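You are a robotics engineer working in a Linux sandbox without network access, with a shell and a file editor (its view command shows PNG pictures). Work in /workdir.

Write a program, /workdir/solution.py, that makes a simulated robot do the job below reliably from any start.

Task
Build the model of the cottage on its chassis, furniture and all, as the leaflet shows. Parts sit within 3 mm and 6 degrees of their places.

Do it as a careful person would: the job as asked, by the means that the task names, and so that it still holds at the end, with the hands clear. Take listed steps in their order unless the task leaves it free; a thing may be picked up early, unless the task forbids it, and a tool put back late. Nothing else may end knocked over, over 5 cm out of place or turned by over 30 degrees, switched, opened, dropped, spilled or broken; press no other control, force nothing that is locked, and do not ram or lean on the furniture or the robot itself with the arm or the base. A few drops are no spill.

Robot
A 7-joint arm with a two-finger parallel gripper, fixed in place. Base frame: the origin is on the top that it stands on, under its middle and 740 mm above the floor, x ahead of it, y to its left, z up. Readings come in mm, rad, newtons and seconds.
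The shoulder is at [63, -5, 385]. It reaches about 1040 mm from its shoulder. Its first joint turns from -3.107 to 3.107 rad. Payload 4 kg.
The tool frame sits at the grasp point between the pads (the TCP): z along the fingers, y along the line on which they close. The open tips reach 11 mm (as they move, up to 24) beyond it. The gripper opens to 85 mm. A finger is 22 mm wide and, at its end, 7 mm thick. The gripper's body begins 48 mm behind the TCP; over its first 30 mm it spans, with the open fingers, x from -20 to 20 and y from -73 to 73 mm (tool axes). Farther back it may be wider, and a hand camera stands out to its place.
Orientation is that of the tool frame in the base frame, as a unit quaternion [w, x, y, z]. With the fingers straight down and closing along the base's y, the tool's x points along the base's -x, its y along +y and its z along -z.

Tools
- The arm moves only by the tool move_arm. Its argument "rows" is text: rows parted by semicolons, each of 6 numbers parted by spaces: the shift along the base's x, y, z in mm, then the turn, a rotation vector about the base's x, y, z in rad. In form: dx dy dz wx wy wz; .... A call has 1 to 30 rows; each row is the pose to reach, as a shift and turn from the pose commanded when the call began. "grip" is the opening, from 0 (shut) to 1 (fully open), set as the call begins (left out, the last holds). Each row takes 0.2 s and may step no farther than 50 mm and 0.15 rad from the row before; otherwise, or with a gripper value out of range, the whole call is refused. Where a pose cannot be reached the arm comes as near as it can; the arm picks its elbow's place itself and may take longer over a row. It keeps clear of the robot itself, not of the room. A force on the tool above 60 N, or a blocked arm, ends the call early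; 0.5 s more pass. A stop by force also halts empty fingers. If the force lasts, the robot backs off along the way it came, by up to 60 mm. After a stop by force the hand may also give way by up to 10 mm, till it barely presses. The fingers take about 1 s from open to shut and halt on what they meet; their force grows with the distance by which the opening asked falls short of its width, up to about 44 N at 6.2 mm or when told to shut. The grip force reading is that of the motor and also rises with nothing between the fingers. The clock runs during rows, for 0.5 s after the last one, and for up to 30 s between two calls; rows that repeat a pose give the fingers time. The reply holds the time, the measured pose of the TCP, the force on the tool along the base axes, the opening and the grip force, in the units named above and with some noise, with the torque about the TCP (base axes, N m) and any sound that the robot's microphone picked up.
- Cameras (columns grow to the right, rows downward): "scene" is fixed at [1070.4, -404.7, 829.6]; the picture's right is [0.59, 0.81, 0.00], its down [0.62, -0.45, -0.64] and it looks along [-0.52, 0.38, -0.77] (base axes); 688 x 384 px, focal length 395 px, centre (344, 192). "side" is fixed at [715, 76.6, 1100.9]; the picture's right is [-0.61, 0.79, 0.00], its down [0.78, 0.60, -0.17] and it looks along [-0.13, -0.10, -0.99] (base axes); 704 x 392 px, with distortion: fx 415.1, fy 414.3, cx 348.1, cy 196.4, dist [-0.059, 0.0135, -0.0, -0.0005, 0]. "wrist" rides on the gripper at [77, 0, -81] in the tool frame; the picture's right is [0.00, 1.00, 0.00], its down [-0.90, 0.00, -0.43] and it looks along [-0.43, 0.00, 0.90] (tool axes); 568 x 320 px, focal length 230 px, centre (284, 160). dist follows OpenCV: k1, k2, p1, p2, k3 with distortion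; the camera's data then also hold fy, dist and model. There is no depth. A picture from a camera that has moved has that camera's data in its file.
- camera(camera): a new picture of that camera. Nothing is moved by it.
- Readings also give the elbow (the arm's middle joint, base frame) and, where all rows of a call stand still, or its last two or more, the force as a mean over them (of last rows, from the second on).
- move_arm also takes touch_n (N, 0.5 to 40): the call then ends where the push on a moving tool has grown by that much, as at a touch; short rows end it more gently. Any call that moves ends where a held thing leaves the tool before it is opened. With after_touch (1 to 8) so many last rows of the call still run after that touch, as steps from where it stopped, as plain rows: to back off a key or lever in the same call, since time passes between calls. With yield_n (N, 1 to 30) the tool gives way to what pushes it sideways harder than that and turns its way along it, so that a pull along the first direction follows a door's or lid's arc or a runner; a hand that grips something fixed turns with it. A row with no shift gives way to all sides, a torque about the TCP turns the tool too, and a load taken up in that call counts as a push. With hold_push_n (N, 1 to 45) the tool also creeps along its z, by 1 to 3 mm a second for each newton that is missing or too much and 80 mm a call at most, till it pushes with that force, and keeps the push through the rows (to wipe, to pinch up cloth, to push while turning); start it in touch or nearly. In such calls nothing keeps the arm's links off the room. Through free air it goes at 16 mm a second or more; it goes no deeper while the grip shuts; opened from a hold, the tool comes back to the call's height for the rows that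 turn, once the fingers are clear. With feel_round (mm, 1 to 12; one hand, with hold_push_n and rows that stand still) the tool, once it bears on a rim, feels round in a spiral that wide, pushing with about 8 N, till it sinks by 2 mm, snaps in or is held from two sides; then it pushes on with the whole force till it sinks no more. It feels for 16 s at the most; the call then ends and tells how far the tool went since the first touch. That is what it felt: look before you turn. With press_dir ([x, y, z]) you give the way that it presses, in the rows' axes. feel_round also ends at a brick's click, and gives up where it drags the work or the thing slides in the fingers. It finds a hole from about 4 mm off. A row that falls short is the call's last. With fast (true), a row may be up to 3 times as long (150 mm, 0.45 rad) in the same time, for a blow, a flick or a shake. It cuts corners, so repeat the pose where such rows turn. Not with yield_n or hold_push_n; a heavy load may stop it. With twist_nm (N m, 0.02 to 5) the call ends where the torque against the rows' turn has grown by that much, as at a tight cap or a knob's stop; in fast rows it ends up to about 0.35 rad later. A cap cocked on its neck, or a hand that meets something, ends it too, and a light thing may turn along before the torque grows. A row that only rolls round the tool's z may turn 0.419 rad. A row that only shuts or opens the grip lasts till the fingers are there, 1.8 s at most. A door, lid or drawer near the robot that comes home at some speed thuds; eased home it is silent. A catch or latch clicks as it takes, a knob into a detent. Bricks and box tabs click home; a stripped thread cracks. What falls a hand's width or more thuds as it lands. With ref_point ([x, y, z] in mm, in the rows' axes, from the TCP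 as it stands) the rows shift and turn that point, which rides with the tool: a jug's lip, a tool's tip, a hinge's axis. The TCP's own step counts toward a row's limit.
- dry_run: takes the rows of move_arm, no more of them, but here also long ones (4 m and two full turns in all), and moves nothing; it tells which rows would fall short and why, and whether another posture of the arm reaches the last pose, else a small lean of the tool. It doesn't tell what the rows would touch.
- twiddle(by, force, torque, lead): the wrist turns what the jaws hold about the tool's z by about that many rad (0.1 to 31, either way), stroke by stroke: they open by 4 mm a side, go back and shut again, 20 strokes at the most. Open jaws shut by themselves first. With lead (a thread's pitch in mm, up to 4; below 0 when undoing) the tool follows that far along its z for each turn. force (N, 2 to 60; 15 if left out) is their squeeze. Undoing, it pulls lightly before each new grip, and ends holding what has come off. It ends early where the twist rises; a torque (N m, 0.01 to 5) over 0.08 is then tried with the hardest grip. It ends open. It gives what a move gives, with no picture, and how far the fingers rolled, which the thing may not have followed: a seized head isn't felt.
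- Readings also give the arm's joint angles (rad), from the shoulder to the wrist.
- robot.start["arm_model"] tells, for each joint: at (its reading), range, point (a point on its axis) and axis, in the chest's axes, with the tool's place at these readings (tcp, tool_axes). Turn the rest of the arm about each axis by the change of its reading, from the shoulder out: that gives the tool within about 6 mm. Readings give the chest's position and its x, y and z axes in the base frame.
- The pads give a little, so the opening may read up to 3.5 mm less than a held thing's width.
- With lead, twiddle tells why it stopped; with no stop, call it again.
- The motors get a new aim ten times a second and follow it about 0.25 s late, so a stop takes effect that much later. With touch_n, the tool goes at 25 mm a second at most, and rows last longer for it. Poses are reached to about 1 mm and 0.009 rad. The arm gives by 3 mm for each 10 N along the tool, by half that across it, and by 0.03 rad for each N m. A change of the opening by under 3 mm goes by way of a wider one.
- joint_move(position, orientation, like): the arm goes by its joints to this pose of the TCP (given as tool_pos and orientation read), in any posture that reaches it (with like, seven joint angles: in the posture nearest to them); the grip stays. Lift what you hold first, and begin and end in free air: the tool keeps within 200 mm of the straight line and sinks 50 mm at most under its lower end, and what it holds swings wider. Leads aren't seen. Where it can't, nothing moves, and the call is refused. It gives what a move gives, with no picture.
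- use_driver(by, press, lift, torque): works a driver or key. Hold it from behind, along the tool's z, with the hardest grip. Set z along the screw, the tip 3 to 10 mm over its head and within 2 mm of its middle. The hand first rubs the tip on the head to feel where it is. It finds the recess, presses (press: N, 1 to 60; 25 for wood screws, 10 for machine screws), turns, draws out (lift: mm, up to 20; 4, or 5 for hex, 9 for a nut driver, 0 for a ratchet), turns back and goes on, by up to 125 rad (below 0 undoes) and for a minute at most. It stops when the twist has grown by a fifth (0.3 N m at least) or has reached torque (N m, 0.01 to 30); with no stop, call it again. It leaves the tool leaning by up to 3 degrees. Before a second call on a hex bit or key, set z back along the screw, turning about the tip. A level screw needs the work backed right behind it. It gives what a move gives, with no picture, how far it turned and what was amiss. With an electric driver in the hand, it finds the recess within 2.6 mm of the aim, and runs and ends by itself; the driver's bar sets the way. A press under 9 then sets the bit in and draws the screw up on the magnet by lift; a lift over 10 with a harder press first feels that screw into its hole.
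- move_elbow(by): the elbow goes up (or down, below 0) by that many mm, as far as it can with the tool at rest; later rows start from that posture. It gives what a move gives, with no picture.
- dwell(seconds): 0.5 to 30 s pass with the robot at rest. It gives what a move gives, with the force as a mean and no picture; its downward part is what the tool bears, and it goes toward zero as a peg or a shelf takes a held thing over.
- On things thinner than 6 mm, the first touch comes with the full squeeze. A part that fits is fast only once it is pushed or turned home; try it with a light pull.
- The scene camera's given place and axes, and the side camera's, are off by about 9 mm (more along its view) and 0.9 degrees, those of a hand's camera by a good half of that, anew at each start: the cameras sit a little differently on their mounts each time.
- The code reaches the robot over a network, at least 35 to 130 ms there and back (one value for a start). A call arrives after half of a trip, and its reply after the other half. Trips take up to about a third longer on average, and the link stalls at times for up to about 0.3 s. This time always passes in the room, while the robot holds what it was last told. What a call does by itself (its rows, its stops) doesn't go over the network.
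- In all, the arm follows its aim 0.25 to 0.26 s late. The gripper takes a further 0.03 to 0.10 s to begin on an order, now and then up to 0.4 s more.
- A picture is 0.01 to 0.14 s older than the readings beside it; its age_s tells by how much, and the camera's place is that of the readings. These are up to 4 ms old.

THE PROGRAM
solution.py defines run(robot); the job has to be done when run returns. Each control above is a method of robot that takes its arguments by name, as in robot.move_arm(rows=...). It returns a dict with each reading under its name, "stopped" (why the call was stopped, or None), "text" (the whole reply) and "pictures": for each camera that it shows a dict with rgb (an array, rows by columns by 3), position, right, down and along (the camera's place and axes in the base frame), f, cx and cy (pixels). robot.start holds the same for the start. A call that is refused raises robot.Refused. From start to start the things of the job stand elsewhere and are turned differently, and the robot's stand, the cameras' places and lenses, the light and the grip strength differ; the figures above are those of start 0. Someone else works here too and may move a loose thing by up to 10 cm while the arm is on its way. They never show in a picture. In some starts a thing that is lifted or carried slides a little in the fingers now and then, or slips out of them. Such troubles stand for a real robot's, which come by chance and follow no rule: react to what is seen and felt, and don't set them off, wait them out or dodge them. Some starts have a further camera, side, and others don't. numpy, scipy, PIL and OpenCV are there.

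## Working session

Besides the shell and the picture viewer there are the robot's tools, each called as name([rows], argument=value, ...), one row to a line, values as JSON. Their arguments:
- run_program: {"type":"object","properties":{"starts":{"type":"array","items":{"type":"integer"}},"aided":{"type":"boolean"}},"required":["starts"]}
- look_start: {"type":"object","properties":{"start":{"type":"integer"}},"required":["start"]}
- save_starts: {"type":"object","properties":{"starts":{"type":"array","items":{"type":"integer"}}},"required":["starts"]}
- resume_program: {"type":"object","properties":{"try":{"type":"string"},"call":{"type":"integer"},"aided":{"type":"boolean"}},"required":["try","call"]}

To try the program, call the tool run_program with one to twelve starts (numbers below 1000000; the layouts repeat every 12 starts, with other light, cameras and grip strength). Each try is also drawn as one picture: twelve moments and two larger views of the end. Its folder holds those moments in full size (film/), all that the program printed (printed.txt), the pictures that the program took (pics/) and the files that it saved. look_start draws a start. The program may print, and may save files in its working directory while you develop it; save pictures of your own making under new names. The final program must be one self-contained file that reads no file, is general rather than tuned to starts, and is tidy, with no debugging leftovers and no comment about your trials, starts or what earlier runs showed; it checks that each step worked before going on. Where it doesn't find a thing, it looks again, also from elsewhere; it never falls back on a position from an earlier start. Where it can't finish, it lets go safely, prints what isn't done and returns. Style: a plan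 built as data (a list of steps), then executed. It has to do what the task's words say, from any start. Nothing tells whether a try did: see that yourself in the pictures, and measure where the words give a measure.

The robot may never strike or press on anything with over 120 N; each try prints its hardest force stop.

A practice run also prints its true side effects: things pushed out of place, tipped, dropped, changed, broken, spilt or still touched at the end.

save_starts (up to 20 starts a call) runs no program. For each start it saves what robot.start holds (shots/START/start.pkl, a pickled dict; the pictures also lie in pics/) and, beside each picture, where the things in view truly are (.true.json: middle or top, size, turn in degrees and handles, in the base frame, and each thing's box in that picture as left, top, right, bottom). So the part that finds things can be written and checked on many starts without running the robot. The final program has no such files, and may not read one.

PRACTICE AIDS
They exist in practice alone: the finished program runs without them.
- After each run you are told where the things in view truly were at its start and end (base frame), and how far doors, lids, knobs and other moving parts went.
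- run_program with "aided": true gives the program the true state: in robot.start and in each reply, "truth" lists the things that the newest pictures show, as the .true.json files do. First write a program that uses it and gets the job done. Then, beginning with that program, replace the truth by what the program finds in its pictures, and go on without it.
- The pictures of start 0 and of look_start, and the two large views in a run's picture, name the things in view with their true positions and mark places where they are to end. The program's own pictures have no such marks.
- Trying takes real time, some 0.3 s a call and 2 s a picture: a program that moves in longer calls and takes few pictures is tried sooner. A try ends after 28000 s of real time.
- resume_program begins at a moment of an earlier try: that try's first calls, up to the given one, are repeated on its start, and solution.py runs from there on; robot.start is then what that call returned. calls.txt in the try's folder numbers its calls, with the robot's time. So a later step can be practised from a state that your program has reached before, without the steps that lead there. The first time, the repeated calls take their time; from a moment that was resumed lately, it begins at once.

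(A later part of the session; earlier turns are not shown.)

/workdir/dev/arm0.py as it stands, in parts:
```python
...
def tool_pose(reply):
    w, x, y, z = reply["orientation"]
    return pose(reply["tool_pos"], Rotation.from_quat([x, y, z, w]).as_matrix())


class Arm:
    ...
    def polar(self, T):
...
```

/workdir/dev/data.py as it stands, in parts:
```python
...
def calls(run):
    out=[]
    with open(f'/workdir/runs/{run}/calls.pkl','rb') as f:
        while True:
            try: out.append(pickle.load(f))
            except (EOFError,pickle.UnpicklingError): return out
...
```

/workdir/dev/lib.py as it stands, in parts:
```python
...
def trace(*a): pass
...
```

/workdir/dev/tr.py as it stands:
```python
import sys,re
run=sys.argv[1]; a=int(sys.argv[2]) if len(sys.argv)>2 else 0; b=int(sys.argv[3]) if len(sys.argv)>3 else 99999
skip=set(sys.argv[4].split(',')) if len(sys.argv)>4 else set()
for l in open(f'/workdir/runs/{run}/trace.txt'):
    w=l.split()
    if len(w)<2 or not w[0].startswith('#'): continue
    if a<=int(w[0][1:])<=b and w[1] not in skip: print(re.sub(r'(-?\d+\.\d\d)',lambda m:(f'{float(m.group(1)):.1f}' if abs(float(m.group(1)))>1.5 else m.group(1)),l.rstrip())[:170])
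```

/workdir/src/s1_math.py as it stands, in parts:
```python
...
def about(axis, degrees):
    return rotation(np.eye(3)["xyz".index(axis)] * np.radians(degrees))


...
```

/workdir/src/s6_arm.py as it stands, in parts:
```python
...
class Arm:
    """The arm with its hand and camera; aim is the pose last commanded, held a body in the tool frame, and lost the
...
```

```bash
cd /workdir; ls -la runs/*/calls.pkl /tmp/holds.pkl 2>&1 | awk '{print $5,$9}' | tr '\n' ' '; echo; head -c 600 runs/024_start184/calls.txt; echo; python - <<'E'
exec(open('/workdir/dev/data.py').read())
L=calls('024_start180')
class Rb: start=L[0][2]
arm=Arm(Rb)
for n,(k,kw,r) in enumerate(L):
    if 'elbow' in r and k!='camera':
        p=arm.polar(tool_pose(r)); print(n,k,len(kw.get('rows','').split(';')),p.round(1),np.round(r['joint angles'],2),round((np.array(r['elbow'])-arm.shoulder)@about('z',p[0])[:,1]))
print(L[0][2]['arm_model']['range'])
E
python dev/tr.py 024_start184 663 1100 checkpoint,sight,slide 2>&1 | cut -c1-200 | head -40
```

```text
No directory 34438059 runs/014_start141/calls.pkl 21781610 runs/015_start144/calls.pkl 15199430 runs/015_start149/calls.pkl 20230886 runs/016_start149/calls.pkl 11813135 runs/017_start151/calls.pkl 11813157 runs/017_start152/calls.pkl 11823604 runs/017_start154/calls.pkl 24166051 runs/018_start151/calls.pkl 35937557 runs/018_start152/calls.pkl 40873016 runs/020_start164/calls.pkl 5789331 runs/022_start0/calls.pkl 3538586 runs/024_start180/calls.pkl 
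1 1.0 s move_arm
2 1.1 s camera
3 8.3 s move_arm
4 9.2 s joint_move
5 9.3 s camera
6 17.0 s move_arm
7 19.0 s move_arm
8 19.1 s camera
9 21.6 s move_arm
10 21.7 s camera
11 25.7 s move_arm
12 25.8 s camera
13 29.6 s move_arm
14 29.7 s camera
15 40.5 s move_arm
16 40.6 s camera
17 46.7 s move_arm
18 46.8 s camera
19 48.5 s move_arm
20 48.5 s camera
21 50.8 s move_arm
22 50.9 s camera
23 53.4 s move_arm
24 53.5 s camera
25 55.7 s move_arm
26 55.8 s camera
27 59.5 s move_arm
28 59.6 s camera
29 61.8 s move_arm
30 61.9 s camera
31 65.7 s move_arm
32 65.8 s camera
33 72.0 s move_arm
34 76.0 s move_
0 start 1 [  -1.2  467.1  318.4    0.    -0.  -178.9] [-0.69  0.79 -1.25  1.54  0.76  1.37  2.51] -191
1 move_arm 3 [  -1.2  467.   320.1    0.    -0.  -178.9] [-0.69  0.78 -1.25  1.53  0.76  1.37  2.52] -192
3 move_elbow 1 [  -1.2  467.   319.8    0.    -0.  -179. ] [-0.38  0.51 -0.55  1.55  0.28  1.16  2.91] -79
4 move_arm 9 [ -23.3  334.1  327.3    0.    -0.  -156.7] [-1.35  0.41 -1.26  1.93  0.44  1.11  3.06] -139
5 joint_move 1 [ -23.1  333.9  325.3    0.     0.  -156.9] [-1.4   0.51 -1.4   1.94  0.55  1.17  2.93] -175
7 move_elbow 1 [ -23.1  333.7  325.1    0.     0.  -156.9] [-1.35  0.41 -1.26  1.94  0.44  1.11  3.05] -136
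8 move_arm 18 [ -23.   400.5  283.4    0.     0.  -111.3] [-1.05  1.45 -2.11  1.82  1.29  2.05  3.06] -266
9 move_arm 3 [ -22.4  395.1  307.5   -0.    -0.  -112. ] [-1.05  1.4  -2.13  1.8   1.25  2.06  3.06] -264
[[-3.05433, 3.05433], [-2.19911, 2.19911], [-3.05433, 3.05433], [0.03491, 2.53073], [-3.05433, 3.05433], [-2.04204, 2.04204], [-3.05433, 3.05433]]
#663 best 0.58 0.90 [440.9 410.8 2.2] 9
#663 FOUND [440.9 410.8 2.3] 92.4 [0.00 -0.00 0.00 -0.00 0.00 0.00] true [1.10 -0.80 0.70 0.10 90.0]
#663 TROUBLE the fingers did not close on it
#663 plan 2.4 0.00 78.0 0.00 [0.00 0.00 15.0] table 0.00
#671 grip [-5.3 -3.2 -12.7 0.18 -0.29 0.04] 0.00 78.0
#673 elbow 147.6
#689 fallen 40 0.06 0.21 [336.8 57.7 47.2] 6
#689 best 0 0 [441.2 410.8 2.3] 6
#689 fallen 140 0.00 0.42 [386.9 384.9 53.4] 6
#689 elbow -118.9
#698 best 0.07 0.43 [372.1 396.2 38.3] 9
#711 fallen 140 0.23 0.44 [475.8 68.2 25.9] 6
#713 elbow 106.0
#719 best 0.30 0.44 [471.6 68.0 20.0] 18
#737 fallen 140 0.00 0.00 [312.4 44.5 47.0] 6
#737 best 0.30 0.44 [471.6 68.0 20.0] 24
#750 fallen 140 0.37 0.40 [320.3 54.8 17.9] 6
#756 best 0.30 0.44 [471.6 68.0 20.0] 33
#756 elbow -153.6
#764 elbow -115.4
#773 fallen 140 -0.05 0.59 [374.7 384.8 49.8] 6
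#779 best 0.30 0.44 [471.6 68.0 20.0] 42
#791 fallen 140 0.16 0.18 [283.2 535.7 49.1] 6
#791 best 0.30 0.44 [471.6 68.0 20.0] 48
#791 FOUND [472.4 68.7 23.6] 81.1 [-0.00 0.00 0.00 -0.00 0.00 0.00] true [-132.4 283.3 51.4 -0.70 0.00]
#791 TROUBLE the fingers did not close on it
#791 plan 25.3 60.0 78.0 0.00 [0.00 0.00 15.0] slot 0.00
#800 grip [-3.2 -5.2 -8.2 0.46 -0.21 -0.38] 26.2 78.0
#802 elbow 134.9
#818 fallen 40 0.08 0.09 [244.8 342.9 82.3] 6
#818 best 0 0 [471.5 68.3 23.6] 6
#818 fallen 140 0.35 0.56 [310.3 34.6 17.7] 6
#824 best 0.33 0.51 [309.9 34.9 19.6] 9
#824 FOUND [309.9 34.9 19.6] 81.8 [-0.00 -0.00 0.00 -0.00 0.00 0.00] true [30.1 317.1 55.4 1.00 0.00]
#824 TROUBLE the fingers did not close on it
#824 plan 30.9 60.0 78.0 0.00 [0.00 0.00 15.0] slot 0.00
#829 plan 30.9 60.0 78.0 0.00 [0.00 0.00 15.0] slot 0.00
#837 grip [-3.9 -4.7 -5.0 0.58 -0.14 -0.47] 16.8 78.0
#855 fallen 40 0.20 0.39 [352.3 43.1 37.8] 6
#861 best 0.02 0.27 [369.0 68.6 52.1] 9
```

```bash
cd /workdir; grep -B1 "SLID" runs/024*/trace.txt | grep " slide " | sed 's/runs.024_start//; s/.trace.txt.//' | cut -c1-130; grep -h " slide " runs/024*/trace.txt | wc -l
```

```text
181#80 slide -0.01 0.72 [0.93 1.08 -3.56] 1.71 true [0.70 1.60 -5.00 0.10 3.00]
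182#234 slide 0.89 1.15 [0.04 -0.12 -4.84] 1.30 true [-0.10 0.70 0.70 -0.30 0.00]
184#129 slide 0.59 0.98 [1.34 0.54 -6.64] 1.07 true [-0.00 0.30 -8.20 0.20 0.00]
184#132 slide 0.81 1.02 [0.82 0.48 -3.90] 0.90 true [-0.90 -0.60 -5.90 0.10 1.00]
184#140 slide 0.73 1.32 [-3.23 0.10 2.07] 6.94 true [-5.80 -0.30 0.70 0.20 10.00]
184#205 slide 1.08 1.44 [0.15 -0.17 -3.61] 0.21 true [0.60 -0.20 -3.10 -0.50 0.00]
184#319 slide 1.03 1.32 [0.46 -3.84 6.76] 8.23 true [-0.20 0.30 0.60 -0.10 0.00]
185#162 slide 0.59 0.94 [2.86 -0.31 -12.82] 2.50 true [0.40 -0.10 -15.80 -0.20 1.00]
185#717 slide 0.47 1.10 [-0.60 0.79 -5.72] 1.11 true [-0.40 0.60 -5.50 -0.20 1.00]
186#98 slide 0.93 1.77 [-0.27 -0.13 -4.73] 0.99 true [-0.40 -0.50 -4.10 -0.10 1.00]
186#405 slide 1.35 1.73 [0.73 1.07 -3.67] 0.83 true [0.40 0.20 -0.60 0.30 0.00]
188#241 slide 1.08 1.32 [-1.40 -0.25 -11.80] 1.68 true [0.30 -0.10 -10.10 -0.50 0.00]
417
```

```bash
cd /workdir; cat > dev/st.sh <<'E'
#!/bin/bash
# st.sh RUN step [skip-regex]: the trace of one step
awk -v s="$2" '/=====/{on=index($0,"===== " s)>0} on' /workdir/runs/$1/trace.txt | grep -Ev " (${3:-checkpoint|elbow})" | sed -E 's/(-?[0-9]{2,})\.[0-9]+/\1/g; s/([0-9]\.[0-9])[0-9]( |\])/\1\2/g' | cut -c1-150
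E
chmod +x dev/st.sh; sed -i 's/s\/(\[0-9\]\\.\[0-9\])\[0-9\]( |\\\])\/\\1\\2\/g/s\/([1-9]\\.[0-9])[0-9]\/\\1\/g/' dev/st.sh; dev/st.sh 024_start189 steps | head -60; echo; dev/st.sh 024_start191 steps | head -24; grep "locate steps" runs/024_start1{89,91}/trace.txt | head -4
```

```text
#721 ===== steps 1669 645
#721 plan 15 15 28 0.00 [0.00 0.00 15] place 1.0
#724 sight steps 0.46 93 0.00 [1.6 1.4 0.00 0.00 0.00 -2.9]
#727 grip [0.04 1.2 -8.4 0.44 0.09 0.02] 44 28
#732 sight steps 0.43 118 0.00 [-1.5 0.56 0.00 0.00 0.00 0.57]
#758 locate steps 0.54 0.84 0.97 [426 -319 0.00] 160 10
#758 TROUBLE the fingers did not close on it
#758 plan 15 15 28 0.00 [0.00 0.00 15] place 1.0
#762 sight steps 0.79 93 0.00 [-0.73 0.00 0.00 0.00 0.00 -0.39]
#765 grip [-0.06 -0.81 -8.5 0.17 0.21 -0.03] 44 28
#770 sight steps 0.86 88 0.00 [-0.09 -0.04 0.00 0.00 0.00 -0.18]
#770 TROUBLE the fingers did not close on it
#770 plan 30 30 28 0.00 [0.00 0.00 15] place 1.0
#776 sight steps 0.79 93 0.00 [-0.12 -0.16 0.00 0.00 0.00 -0.65]
#779 grip [-0.21 -0.90 -9.7 0.21 -0.34 -0.02] 44 28
#785 sight steps 0.83 88 0.00 [-0.59 0.30 0.00 0.00 0.00 0.10]
#785 TROUBLE the fingers did not close on it
#785 FALLEN [437 -303 134]
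#800 fallen 40 0.53 0.84 [427 -319 15] 6
#806 best 0.53 0.85 [427 -320 14] 9
#806 FOUND [427 -320 14] 0.18 [-0.01 -0.11 0.17 0.01 0.18 0.14] true -
#806 plan 0.00 0.00 28 0.00 [0.00 0.00 15] table 1.0
#810 sight steps 0.85 93 0.00 [0.11 -0.19 0.00 0.00 0.00 0.19]
#813 grip [-0.03 1.3 -8.2 0.19 0.13 0.22] 45 28
#818 sight steps 0.83 88 0.00 [-0.23 0.06 -0.00 -0.00 -0.00 -0.39]
#818 TROUBLE the fingers did not close on it
#818 plan 15 15 28 0.00 [0.00 0.00 15] table 1.0
#821 sight steps 0.73 23 0.00 [0.13 -0.30 0.00 0.00 0.00 0.31]
#824 grip [0.22 1.0 -5.4 0.18 -0.01 0.17] 45 28
#830 sight steps 0.85 88 0.00 [-0.68 0.42 -0.00 -0.00 -0.00 -0.59]
#830 TROUBLE the fingers did not close on it
#830 FALLEN [437 -303 135]
#847 fallen 40 0.54 0.85 [427 -320 14] 6
#855 best 0.51 0.86 [427 -320 15] 9
#855 FOUND [427 -320 15] 0.60 [-0.12 -0.05 -0.03 -0.18 0.57 0.19] true -
#855 plan 0.00 0.00 28 -12 [0.00 0.00 15] table 1.0
#858 sight steps 0.83 93 0.00 [-0.43 -0.31 0.00 -0.00 -0.00 0.42]
#861 grip [1.0 -0.00 -6.1 0.10 0.06 -0.02] 56 28
#866 sight steps 0.84 88 0.00 [0.31 0.11 -0.00 0.00 0.00 -0.03]
#866 TROUBLE the fingers did not close on it
#866 plan 5.0 5.0 28 12 [0.00 0.00 15] table 1.0
#869 sight steps 0.84 84 0.00 [0.03 -0.00 -0.00 0.00 0.00 -0.01]
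#872 grip [0.34 -0.13 -6.0 0.06 0.20 0.27] 56 28
#877 sight steps 0.80 86 0.00 [0.20 -0.08 -0.00 0.00 0.00 -0.19]
#877 TROUBLE the fingers did not close on it
#877 FALLEN [427 -301 134]
#892 fallen 40 0.52 0.85 [428 -320 15] 6
#898 best 0.49 0.77 [428 -320 15] 9
#898 FOUND [428 -320 15] 0.75 [0.08 -0.36 -0.13 -0.75 -0.02 -0.21] true -
#898 plan 10 10 28 12 [0.00 0.00 15] table 1.0
#901 sight steps 0.82 101 0.00 [0.31 0.08 -0.00 0.00 0.00 0.20]
#906 grip [-1.5 -0.21 -6.8 -0.12 -0.39 0.29] 29 28
#909 slide 0.43 0.43 [0.19 0.25 1.8] 1.3 true -
#911 put [-0.89 -0.16 0.30 -0.01 0.09 -0.11] True
#914 plan 15 15 28 0.00 [0.00 0.00 15] place 1.0
#917 sight steps 0.85 100 0.00 [-2.7 -0.43 0.00 0.00 0.00 -17]
#917 plan 15 15 28 0.00 [0.00 0.00 15] place 1.0
#920 sight steps 0.86 93 0.00 [-0.13 -0.10 0.00 0.00 0.00 -0.64]
#925 grip [-0.21 0.18 0.19 0.16 -0.06 -0.29] 28 28
#928 slide 1.8 1.8 [-1.0 -0.38 -0.36] 0.32 true -

#757 ===== steps 1636 487
#757 plan 15 15 28 0.00 [0.00 0.00 15] place 1.0
#760 sight steps 0.80 93 0.00 [0.10 -0.13 0.00 0.00 0.00 0.01]
#765 grip [-0.01 -0.32 -0.28 0.10 0.05 -0.11] 0.00 28
#769 sight steps 0.00 81 0.00 [0.00 -0.00 0.00 0.00 0.00 -0.00]
#790 locate steps 0.50 0.87 0.82 [459 -216 0.00] 82 10
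#790 TROUBLE the fingers did not close on it
#790 plan 15 15 28 0.00 [0.00 0.00 15] place 1.0
#793 sight steps 0.84 93 0.00 [0.32 0.09 0.00 0.00 0.00 -0.18]
#798 grip [0.19 0.25 0.29 -0.07 0.15 -0.24] 27 28
#801 slide 1.4 1.4 [-0.30 -0.15 -0.63] 0.65 true -
#801 sight chassis 0.61 530 0.00 [-1.0 -0.35 0.00 0.00 0.00 0.07]
#804 slide 1.0 1.0 [-0.02 -0.09 -0.51] 0.70 true -
#804 sight chassis 0.46 226 0.00 [-0.12 -0.06 0.00 0.00 0.00 0.04]
#807 down [0.34 0.11 6.0 -0.03 -0.16 0.06] True
#808 push [0.05 0.54 1.0 0.89 -0.63 0.11] chest axes: [[1.0, 0.0, 0.0001], [0.0, 1.0, 0.0], [-0.0001, 0.0, 1.0]]
#812 sight chassis 0.47 430 0.00 [-0.87 0.11 0.00 0.00 0.00 -0.15]
#814 sits [0.39 0.37 0.36] 160 [0.51 -0.00 0.70 0.23 0.74 -0.01] True 2 true -
runs/024_start189/trace.txt:#48 locate steps 0.61 0.80 1.01 [420.77 -315.37 0.00] 163.68 13
runs/024_start189/trace.txt:#758 locate steps 0.54 0.84 0.97 [426.47 -319.36 0.00] 160.85 10
runs/024_start191/trace.txt:#42 locate steps 0.45 0.78 0.77 [456.90 -128.46 0.00] 75.87 11
runs/024_start191/trace.txt:#790 locate steps 0.50 0.87 0.82 [459.26 -216.83 0.00] 82.76 10
```

```bash
cd /workdir; ls; wc -l src/*.py; ls dev; ls runs 2>/dev/null | tail -15
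```

```text
bak
dev
pics
runs
shots
solution.py
src
start0
trace.txt
    90 src/s1_math.py
   173 src/s2_shapes.py
   165 src/s3_kit.py
   201 src/s4_vision.py
   236 src/s5_search.py
   190 src/s5b_fallen.py
   154 src/s6_arm.py
   409 src/s7_plans.py
   313 src/s8_site.py
   325 src/s9_builder.py
  2256 total
all12.pkl
arm0.py
b1.py
b2.py
b3.py
build.py
c1.py
c2.py
c3.py
cal12.pkl
collect.py
d1.py
d1.sh
d2.py
d3.py
d4.py
data.py
deck_cam.pkl
deck_mix.pkl
deck_tool.pkl
deckfit.py
deckfit2.py
dr.py
e1.py
e2.py
e3.py
e4.py
ed.py
ev.py
f1.py
f2.py
f3.py
f4.py
f5.py
ff.py
ff.sh
fl.py
fm.py
found
g1.py
g10.py
g11.py
g12.py
g13.py
g14.py
g2.py
g3.py
g4.py
g5.py
g6.py
g7.py
g8.py
g9.py
h1.py
h2.py
h3.py
h4.py
h5.py
h6.py
head.py
l1.py
leaf.py
lf.py
lf2.py
lib.py
mk.py
mock.py
mounts.pkl
o1.py
o2.py
o3.py
paints.pkl
pics.py
poses12.pkl
ps.py
r1.py
rec.py
replay.py
sc.py
sf.py
shapefit.py
st.sh
st1.py
st2.py
t0.py
t1.py
t2.py
top.py
tr.py
util.py
v1.py
v2.py
v3.py
v4.py
v5.py
v6.py
v7.py
v8.py
v9.py
x1.py
023_start177
023_start178
023_start179
024_start180
024_start181
024_start182
024_start183
024_start184
024_start185
024_start186
024_start187
024_start188
024_start189
024_start190
024_start191
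```

```bash
cd /workdir; cat src/s6_arm.py
```

```text
# ---------------------------------------------------------------- the arm

FULL_OPENING = 85.0
STRETCH = (256.0, 724.0)


def line(A, B, step=40.0, turning=7.5):
    """Poses along the straight way from A to B, without A."""
    mm, degrees = gap(A, B)
    count = int(np.ceil(max(mm / step, degrees / turning, 1)))
    turn = rotvec(B[:3, :3] @ A[:3, :3].T)
    return [pose(A[:3, 3] + (B[:3, 3] - A[:3, 3]) * t, rotation(turn * t) @ A[:3, :3])
            for t in np.arange(1, count + 1) / count]


def through(*poses, step=40.0):
    return [T for A, B in zip(poses, poses[1:]) if max(gap(A, B)) > 1e-3 for T in line(A, B, step)]


class Arm:
    """The arm with its hand and camera; aim is the pose last commanded, held a body in the tool frame, and lost the
    pose at which a part last left the fingers."""

    def __init__(self, robot):
        self.robot, self.reply = robot, robot.start
        self.aim, self.exact = self.now, False
        self.held, self.held_width, self.lost = None, 0.0, None
        self.lens, self.out_of_bounds = Lens(MOUNT), []
        model = robot.start["arm_model"]
        joints = np.array(model["point"]) + robot.start["chest position"]
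        self.shoulder = np.r_[joints[0, :2], joints[1, 2]]
        self.hand = np.linalg.norm(np.subtract(model["tcp"], model["point"][5]))
        self.upper, self.fore = [np.linalg.norm(joints[i + 2] - joints[i]) for i in (1, 3)]

    @property
    def now(self):
        w, x, y, z = self.reply["orientation"]
        return pose(self.reply["tool_pos"], Rotation.from_quat([x, y, z, w]).as_matrix())

    @property
    def opening(self):
        return float(self.reply["grip_width"])

    @property
    def angles(self):
        return np.array(self.reply["joint angles"], float)

    @property
    def wrist_over(self):
        """Whether the wrist has come out of a lean upside down."""
        return abs(self.angles[4]) > 1.8 and self.angles[5] < -0.2

    def polar(self, T):
        """A tool pose as the wrist's bearing and radius, the TCP's height, the lean (two angles) and the roll."""
        wrist = T[:3, 3] - self.hand * T[:3, 2] - self.shoulder
        bearing = np.degrees(np.arctan2(wrist[1], wrist[0]))
        R = about("z", -bearing) @ T[:3, :3]
        lean = unit(np.cross([0, 0, -1], R[:, 2])) * np.arccos(np.clip(-R[2, 2], -1, 1))
        roll = wrap(180 + yaw_of(rotation(-lean) @ R @ DOWN))
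        return np.array([bearing, np.hypot(*wrist[:2]), T[2, 3], lean[0], lean[1], roll])

    def unpolar(self, values):
        """The tool pose for such values, drawn in or pushed out to where the wrist can be."""
        bearing, radius, height, lean_x, lean_y, roll = values
        R = about("z", bearing) @ rotation([lean_x, lean_y, 0]) @ about("z", roll - 180) @ DOWN
        level = height - self.hand * R[2, 2] - self.shoulder[2]
        radius = np.clip(radius, *np.sqrt(np.maximum(np.square(STRETCH) - level ** 2, 150 ** 2)))
        return at_height(pose(self.shoulder + about("z", bearing)[:, 0] * radius + self.hand * R[:, 2], R), height)

    def reaches(self, T):
        """Whether the stretch of the arm and the place and bend of the wrist stay inside their bounds."""
        wrist = T[:3, 3] - self.hand * T[:3, 2] - self.shoulder
        stretch, radius = np.linalg.norm(wrist), np.hypot(*wrist[:2])
        if not STRETCH[0] < stretch < STRETCH[1] or any(
                zone.distance(np.array([wrist + self.shoulder]))[0] < 0 for zone in self.out_of_bounds):
            return False
        rise = np.arctan2(wrist[2], radius) - np.arccos((self.fore ** 2 + stretch ** 2 - self.upper ** 2)
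                                                        / (2 * self.fore * stretch))
        forearm = np.r_[np.cos(rise) * wrist[:2] / radius, np.sin(rise)]
        bend = np.degrees(np.arccos(np.clip(forearm @ T[:3, 2], -1, 1)))
        return bend < 110

    def swing(self, A, B, step=40.0):
        """Poses on the way from A to B that goes round the shoulder and keeps the last joint in range."""
        a, b = self.polar(A), self.polar(B)
        fine = [self.unpolar(a + (b - a) * t) for t in np.linspace(0, 1, 11)]
        mm, degrees = np.max([gap(P, Q) for P, Q in zip(fine, fine[1:])], axis=0) * 10
        count = int(np.ceil(max(mm / step, degrees / 7.5, 1)))
        return [self.unpolar(a + (b - a) * t) for t in np.arange(1, count) / count] + [B]

    def lifted(self, T, height):
        return T if T[2, 3] >= height else self.unpolar(self.polar(at_height(T, height)))

    def rows(self, poses):
        steps = [np.r_[T[:3, 3] - self.aim[:3, 3], rotvec(T[:3, :3] @ self.aim[:3, :3].T)] for T in poses]
        return ";".join(" ".join(f"{value:.5f}" for value in step) for step in steps)

    def note(self, reply):
        self.reply = reply
        if self.held and (abs(self.opening - self.held_width) > 3 or "left the tool" in (reply["stopped"] or "")):
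            self.held, self.lost, self.aim, self.exact = None, self.now @ self.held.pose, self.now, False
            raise Trouble("it slipped from the fingers")

    def follow(self, poses, opening=None, **options):
        """Move through the poses; False if the arm stopped early or fell short."""
        if opening is not None:
            options["grip"] = float(np.clip(opening / FULL_OPENING, 0, 1))
        poses = [T for A, B in zip([self.aim, *poses], poses) for T in line(A, B, 48, 8.4)]
        for first in range(0, len(poses), 28):
            batch = poses[first:first + 28]
            self.note(self.robot.move_arm(rows=self.rows(batch), **options))
            short = self.reply["stopped"] or "out of reach" in self.reply["text"]
            if short and not {"touch_n", "feel_round"} & set(options): trace("SHORT", self.reply["stopped"] or [l for l in self.reply["text"].split("\n") if "out of reach" in l])  # dev
            if short or "hold_push_n" in options:
                self.aim, self.exact = self.now, False
                return not short
            self.aim = batch[-1]
        return True

    def go(self, *poses, step=40.0, **options):
        """Move along straight lines and come to rest."""
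        return self.follow(through(self.aim, *poses, step=step) + [poses[-1]] * 2, **options)

    def set_fingers(self, opening):
        self.follow([self.aim], opening=opening)

    def take_posture(self, angles):
        """Go onto the aim by the joints, in the posture nearest to these angles."""
        x, y, z, w = Rotation.from_matrix(self.aim[:3, :3]).as_quat().tolist()
        with contextlib.suppress(self.robot.Refused):
            self.note(self.robot.joint_move(position=self.aim[:3, 3].tolist(), orientation=[w, x, y, z], like=angles.tolist()))
            self.exact = True

    def settle(self, within=0.8):
        """In free air, a move by the joints ends closer than rows do, also after a move by feel."""
        if not self.exact or gap(self.now, self.aim)[0] > within:
            self.take_posture(self.angles)

    def raise_elbow(self):
        """Bring the elbow back up where a leaning tool has swung it aside."""
        if abs((self.reply["elbow"] - self.shoulder) @ about("z", self.polar(self.now)[0])[:, 1]) > 105:
            trace("elbow", (self.reply["elbow"] - self.shoulder) @ about("z", self.polar(self.now)[0])[:, 1])  # dev
            self.note(self.robot.move_elbow(by=300))
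            self.aim, self.exact = self.now, False

    def look(self):
        picture = self.robot.camera(camera="wrist")["pictures"]["wrist"]
        carrier = pose(self.reply["tool_pos"], camera_pose(picture)[:3, :3] @ MOUNT[:3, :3].T)
        return View(picture, self.lens, carrier, Body(fingers(round(self.opening)), carrier))

    def look_from_outside(self):
        picture = self.robot.camera(camera="scene")["pictures"]["scene"]
        return View(picture, Lens(camera_pose(picture)), np.eye(4), Body(hand(round(self.opening)), self.now))
```

```bash
cd /workdir; cat src/s8_site.py
```

```text
# ---------------------------------------------------------------- getting about and keeping track

FAINT, FAIR, SURE = 0.3, 0.5, 0.8
SAFE_HEIGHT = 320.0
LOAD_HEIGHT = 44.0
UNCALIBRATED = (15, 15, 8, 1, 1, 3)


def vantage(target, yaw, tilt, distance):
    """The tool pose from which the hand's camera looks at a point."""
    R = about("z", yaw) @ about("y", -tilt) @ DOWN
    return pose(target - R @ MOUNT[:3, 2] * distance - R @ MOUNT[:3, 3], R)


def eye_of(T):
    return (T @ MOUNT)[:3, 3]


def in_sight(T, points):
    """Which points the hand's camera shows well from a tool pose, past the fingers."""
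    q = apply(inverse(T @ MOUNT), points)
    across, down = np.abs(q[:, 0]) / q[:, 2].clip(1), q[:, 1] / q[:, 2].clip(1)
    return (across < 1.12) & (np.abs(down) < 0.58) & ((down < 0.1) | (across < 0.2)) & (np.linalg.norm(q, axis=1) < 460)


def glimpse_chassis(view, area):
    """The best fit of the chassis in one view of a camera that is not yet calibrated."""
    hints = outlines([Canvas(view, CHASSIS)], CHASSIS, np.eye(4), area, 1, 3)
    fits = [fit([view], Body(CHASSIS, T), slack=UNCALIBRATED, radii=(8, 5, 3, 2)) for _, T in hints]
    return max(fits, key=lambda found: found.share)


class Site:
    """The things on the table as last seen, and the arm that moves among them, no lower than least_height."""

    def __init__(self, robot):
        self.arm = Arm(robot)
        self.things = {"robot": Thing(ROBOT_STAND, np.eye(4))}
        self.least_height = SAFE_HEIGHT - 40
        self.table = None
        self.hold = None

    @property
    def house(self):
        return self.things["chassis"]

    @property
    def bench(self):
        return Area(self.house.pose, (-600, 640), (-340, 220))

    def bodies(self, *without):
        return [body for name, thing in self.things.items() if name not in without for body in thing.pieces(*without)]

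    def load(self, T):
        return Body(self.arm.held.shape, T @ self.arm.held.pose)

    def movers(self, T):
        return [Body(hand(round(self.arm.opening)), T)] + ([self.load(T)] if self.arm.held else [])

    def route(self, T):
        """Poses that lead to a tool pose over what stands on the table; a load goes slowly, and no higher than it must."""
        arm, bodies = self.arm, self.bodies()
        least, margin, step = (LOAD_HEIGHT, 26, 20) if arm.held else (self.least_height, 20, 40)
        way = [arm.aim, *arm.swing(arm.aim, T, step)]
        if arm.held:
            way[1:-1] = [at_height(P, min(arm.aim[2, 3], T[2, 3])) for P in way[1:-1]]

        def clear_height(P):
            P = arm.lifted(P, P[2, 3] + least - room(self.movers(P), []))
            while P[2, 3] < 440 and room(self.movers(P), bodies) < margin:
                P = arm.lifted(P, P[2, 3] + 10)
            return P[2, 3]
        needs, index = np.array([clear_height(P) for P in way]), np.arange(len(way))
        heights = (needs - step * (np.abs(index - index[:, None]) - 1).clip(0)).max(1)
        way = [arm.lifted(P, height) for P, height in zip(way, heights)]
        return through(arm.aim, way[0], step=step) + way[1:] + through(way[-1], T, step=step) + [T] * 2

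    def fly(self, T, mind_wrist=False):
        """Follow the route to a tool pose, in short legs where a lean swings the elbow aside; False if given up for the wrist."""
        arm, way = self.arm, self.route(T)
        leg = 5 if max(map(lean_of, way)) > 28 else len(way)
        for first in range(0, len(way), leg):
            arm.raise_elbow()
            if mind_wrist and arm.wrist_over:
                return False
            arrived = arm.follow(way[first:first + leg])
            if arm.reply["stopped"]:
                break
        if arm.reply["stopped"] or not arrived and max(gap(arm.now, T)) > 8:
            raise Trouble("the arm was held up on its way")
        return True

    def right_wrist(self):
        """Turn back a wrist that is upside down; high up and nearly straight, that takes little room."""
        arm = self.arm
        trace("wrist", arm.angles)  # dev
        x, y, _ = self.house.pose[:3, 3] - arm.shoulder
        bearing, roll = np.arctan2(y, x), np.copysign(np.pi / 2, -arm.angles[6])
        self.fly(arm.unpolar([np.degrees(bearing), 350, 420, 0, -0.65, np.degrees(roll)]))
        arm.take_posture(np.array([bearing, 0.15, 0, 1.86, 0, 0.5, roll]))
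        trace("wrist", arm.angles)  # dev

    def travel(self, T):
        """Go to a tool pose with the arm in a good posture."""
        if not self.fly(T, mind_wrist="chassis" in self.things):
            self.right_wrist()
            self.fly(T)
        self.arm.settle(8)

    def look(self):
        """A view from the hand; a held part that has slid between the pads is followed in it."""
        view = self.arm.look()
        if "leaflet" in self.things:
            view.cover(self.things["leaflet"].whole())
        if self.arm.held:
            slid = follow_slide(view, self.load(view.carrier))
            if slid is not None:
                trace("SLID")  # dev
                self.arm.held = Body(self.arm.held.shape, self.hold.centred(inverse(view.carrier) @ slid))
            view.cover(self.load(view.carrier))
        return view

    def look_at(self, target, distance, yaws=range(0, 360, 30), tilt=0):
        """A list with one view of a point, from the handiest of these headings; empty if none is open."""
        arm, bodies = self.arm, self.bodies()
        spots = [(vantage(target, yaw, other, distance), abs(other - tilt)) for other in (0, 20, -20, 35) for yaw in yaws]
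        spots = [(len(arm.swing(arm.aim, T)) + 2 * off, T) for T, off in spots
                 if arm.reaches(T) and abs(arm.polar(T)[5]) < 165]
        screens = [body for body in bodies if body.distance(target[None])[0] > 1]
        for _, T in sorted(spots, key=lambda spot: spot[0]):
            if room(self.movers(T), bodies) > 25 and not any(body.hides(eye_of(T), target[None])[0] for body in screens):
                self.travel(T)
                return [self.look()]
        return []

    def look_round(self, spot, distance, count):
        """Views from several sides of what lies at a spot, or above it on whatever is known to stand there."""
        column = spot * (1, 1, 0) + np.array([(x, y, z) for x, y, _ in lattice(10, 10) for z in range(15, 170, 5)])
        taken = np.any([body.distance(column) < 0 for body in self.bodies("robot", "leaflet")], axis=0)
        target = np.r_[spot[:2], max(column[taken, 2].max(initial=15) + 10, spot[2])]
        first = yaw_of(self.arm.aim[:3, :3] @ DOWN)
        return [view for yaw in np.linspace(first, first + 360, count, endpoint=False)
                for view in self.look_at(target, distance, yaw + np.array([0, 20, -20, 40, -40]), 10)]

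    def survey(self, area, height=230):
        """Views that together show an area twice over, as far as it can be seen."""
        arm, bodies, points = self.arm, self.bodies(), area.points(40, 15)
        points = points[np.linalg.norm(points - arm.shoulder * (1, 1, 0), axis=1) < 920]
        spots = [self.house.pose @ pose((x, y, height), about("z", yaw) @ about("y", -tilt) @ DOWN) for x, y, yaw, tilt
                 in itertools.product(range(-500, 601, 100), range(-300, 61, 90), range(0, 360, 45), (0, 15))]
        spots = [T for T in spots if arm.reaches(T) and abs(arm.polar(T)[5]) < 165]
        eyes, shown = np.array([eye_of(T) for T in spots]), np.array([in_sight(T, points) for T in spots])
        need, chosen, views = np.full(len(points), 2), [], []
        while len(chosen) < 10 and (gains := shown @ (need * (need + 1) / 2)).max() >= 8:
            best = gains.argmax()
            if room(self.movers(spots[best]), bodies) > 25:
                chosen.append(spots[best])
                hidden = np.any([body.hides(eyes[best], points) for body in bodies], axis=0)
                need = np.maximum(need - (shown[best] & ~hidden), 0)
                shown[np.linalg.norm(eyes - eyes[best], axis=1) < 100] = False
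            shown[best] = False
        while chosen:
            self.travel(chosen.pop(int(np.argmin([len(arm.swing(arm.aim, T)) for T in chosen]))))
            views.append(self.look())
        return views

    def locate(self, name, thing, area, views):
        """Find a thing in an area, with closer looks at the best matches while there is doubt; False if not there."""
        shape, others, fair = thing.whole().shape, self.bodies(name), FAINT if name == "chassis" else FAIR
        finds = search(views, shape, area, others, thing.symmetry)
        for turn in (0, 180, 90, None) if finds else ():
            best = max(finds, key=lambda find: find.score)
            rival = max((find.score for find in finds
                         if max(gap(nearest_twin(find.pose, thing.symmetry, best.pose), best.pose)) > 12), default=0)
            trace("locate", name, best.paints, best.edges, rival, best.pose[:3, 3], yaw_of(best.pose), len(views))  # dev
            if best.edges > fair and best.score > (rival + 0.05 if turn is None else max(rival + 0.2, SURE)):
                thing.pose = nearest_twin(best.pose, thing.symmetry, thing.pose)
                self.things[name] = thing
                return True
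            if turn is not None:
                middle = apply(best.pose, shape.middle)
                views += self.look_at(middle, 200 + shape.radius, yaw_of(views[-1].carrier) + turn + np.arange(-60, 61, 30))
                finds = [find for find in finds if np.linalg.norm(apply(find.pose, shape.middle) - middle) > 30]
                finds += search(views, shape, around(middle, 30), others, thing.symmetry) or [Find(best.pose, 0, 0)]
        return False

    def relocate(self, name):
        """Find a thing that a view did not show where it was: by a better look, close by, then all over the bench."""
        thing = self.things[name]
        body = thing.whole()
        if any(self.sight(name, view, 0.55, 0) for view in self.look_at(body.middle, 200 + body.shape.radius)):
            return
        near = around(body.middle, 150)
        if thing.pose[2, 2] > 0.999 and thing.pose[2, 3] < 1 and self.locate(name, thing, near, self.survey(near, 250)):
            return
        if name in HOLDERS or name == "chassis":
            if not self.locate(name, thing, self.bench, self.survey(self.bench, 290)):
                raise Trouble(f"the {name} is nowhere to be seen")
        else:
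            self.find_fallen(name, thing)

    def find_fallen(self, name, thing):
        """Find a part that may lie any way up, from its last known pose outward, till there is a sure match or no place left."""
        self.things.pop(name, None)
        shape, last, others = thing.shape, thing.whole().middle * (1, 1, 0), self.bodies()
        farther = [(last + by, 140) for by in lattice(240, 240) if by.any() and self.table.within(last + by) > -90]
        step = next(step for step in PLAN if step.name == name)
        hints = [self.house.pose @ flat(*step.place)]
        hints += [self.things[step.holder].pose @ flat(*step.slot)] if step.holder else []
        views, finds = [], [Find(thing.pose, 0, 0)]
        for spot, reach in [(last, 40), (last, 140), *sorted(farther, key=lambda tile: -self.table.within(tile[0]))]:
            if reach == 40 or spot is not last:
                first = len(views)
                views += self.look_round(spot, max(290, 240 + shape.radius), 6)
            for find in search_fallen(views[first:], shape, spot, reach, others, hints)[:1]:
                middle = apply(find.pose, shape.middle)
                trace("fallen", reach, find.paints, find.edges, middle, len(views) - first)  # dev
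                if find.edges > FAINT * step.kind.clarity and all(
                        np.linalg.norm(apply(other.pose, shape.middle) - middle) > 5 for other in finds[1:]):
                    views += self.look_round(middle, 170 + shape.radius, 3)
                    finds += search_fallen(views[first:], shape, middle, 15, others, hints)
            best = max(finds, key=lambda find: find.score)
            trace("best", best.paints, best.edges, apply(best.pose, shape.middle), len(views))  # dev
            if best.score - best.paints / 2 > (0.75 if reach == 40 else 0.66):
                break
        if best.score - best.paints / 2 < FAIR * step.kind.clarity:
            raise Trouble(f"the {name} is nowhere to be seen")
        likely = [find.pose for find in finds if find.score > best.score - 0.06]
        T = min(likely, key=lambda T: sum(gap(nearest_twin(T, thing.symmetry, thing.pose), at_height(thing.pose, T[2, 3]))))
        self.things[name] = Thing(shape, laid_flat(views, Body(shape, T), others), thing.symmetry)
        trace("FOUND", apply(T, shape.middle), lean_of(T @ pose(rot=DOWN)), six(self.things[name].pose, T), "true", truth_off(Body(shape, T), np.eye(4)))  # dev
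        keep_state(self, name, last)  # dev

    def sight(self, name, view, least=0.4, too_few=30):
        """Bring a thing's pose up to date with a view; False if enough of it should show, but too little does."""
        thing = self.things[name]
        body = thing.whole()
        found = fit([view], body, self.bodies(name), frame=pose(body.middle), radii=(6, 3, 1.5))
        trace("sight", name, found.share, found.count, 0.0, six(found.pose, thing.pose))  # dev
        unmoved = found.share > FAINT and max(gap(found.pose, thing.pose)) < 1.2
        if found.share > max(least, 0.4):
            thing.pose = found.pose
        return unmoved or found.share > least or found.count < too_few

    def find_chassis(self):
        """Find the chassis and calibrate the hand's camera on it."""
        arm = self.arm
        home = arm.lifted(arm.aim, SAFE_HEIGHT)
        arm.go(home)
        view = arm.look_from_outside()
        for turn in range(0, 420, 60):
            score, hint = outlines([Canvas(view, CHASSIS)], CHASSIS, np.eye(4), around(arm.shoulder, 850), 1, 1)[0]
            trace("hint", score, hint[:3, 3], yaw_of(hint))  # dev
            if score > 0.3 and self.calibrate_at(hint[:3, 3]):
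                return
            self.travel(turned(raised(home, 60), turn, home[:3, 3]))
            view = arm.look()
        raise Trouble("the chassis is nowhere to be seen")

    def calibrate_at(self, spot):
        views = self.look_at(spot + (0, 0, DECK), 400)
        fits = [glimpse_chassis(view, around(spot, 160)) for view in views]
        trace("confirm", np.array([found.share for found in fits]))  # dev
        if not fits or fits[0].share < 0.5:
            return False
        rough, self.least_height = flat(*fits[0].pose[:2, 3], 0, yaw_of(fits[0].pose)), 150
        self.arm.out_of_bounds = [Body(BEHIND_BENCH, rough)]
        for x, yaw, distance in ((-40, 0, 270), (90, 90, 230), (100, 180, 270), (-30, 270, 290)):
            views += self.look_at(apply(rough, (x, 0, DECK)), distance, yaw_of(rough) + yaw + np.array([0, 25, -25]))
        fits += [glimpse_chassis(view, around(apply(rough, CHASSIS.middle), 50)) for view in views[1:]]
        good = [(view, found.pose) for view, found in zip(views, fits) if found.share > 0.65]
        trace("cal", np.array([found.share for found in fits]))  # dev
        self.least_height = SAFE_HEIGHT - 40
        if len(good) >= 4:
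            views, guesses = zip(*good)
            found = calibrate(views, CHASSIS, guesses)
            trace("calibrated", found.share, found.pose[:3, 3], yaw_of(found.pose), six(self.arm.lens.mount, MOUNT))  # dev
            if found.share > 0.75:
                self.things["chassis"] = Thing(CHASSIS, found.pose)
                balance(views, found.pose)
                return True
        self.arm.lens.mount, self.arm.out_of_bounds = MOUNT, []
        return False

    def find_leaflet(self):
        """Find the leaflet behind the chassis; until then the arm travels high enough to pass over it."""
        house = self.house.pose
        for x in (40, -120, 200):
            for view in self.look_at(apply(house, (x, 150, 0)), 480, yaw_of(house) + np.array([90, 60, 120])):
                score, T = match_print(view, [house @ flat(0, 250, 0, yaw) for yaw in range(-30, 31, 6)], lattice(300, 15))
                score, T = match_print(view, [T @ flat(0, 0, 0, yaw) for yaw in range(-6, 7, 2)], lattice(30, 5))
                trace("leaflet", score, (inverse(house) @ T)[:3, 3], yaw_of(inverse(house) @ T))  # dev
                if score > 0.62:
                    self.things["leaflet"], self.least_height = Thing(LEAFLET, T), 105
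                    return

    def find_parts(self):
        """Find the loose parts and the holders, the plainest first; those not found are sought again from other heights."""
        waiting = {step.name: Thing(step.kind.shape, np.eye(4), step.kind.symmetry) for step in PLAN}
        for name, (shape, symmetry) in HOLDERS.items():
            riders = {step.name: Body(step.kind.shape, flat(*step.slot)) for step in PLAN if step.holder == name}
            waiting[name] = Thing(shape, np.eye(4), symmetry, riders)
        missing = SEARCH_ORDER
        for height in (230, 290, 200):
            views = self.survey(self.bench, height)
            missing = [name for name in missing if not self.locate(name, waiting[name], self.bench, views)]
            if not missing:
                break
        else:
            raise Trouble("not found: " + ", ".join(missing))
        kit = self.bodies("robot", "leaflet")
        self.table = Table(Area(self.house.pose, (-650, 700), (-450, 220)), views, kit, self.bodies(*SEARCH_ORDER, "chassis"))
```

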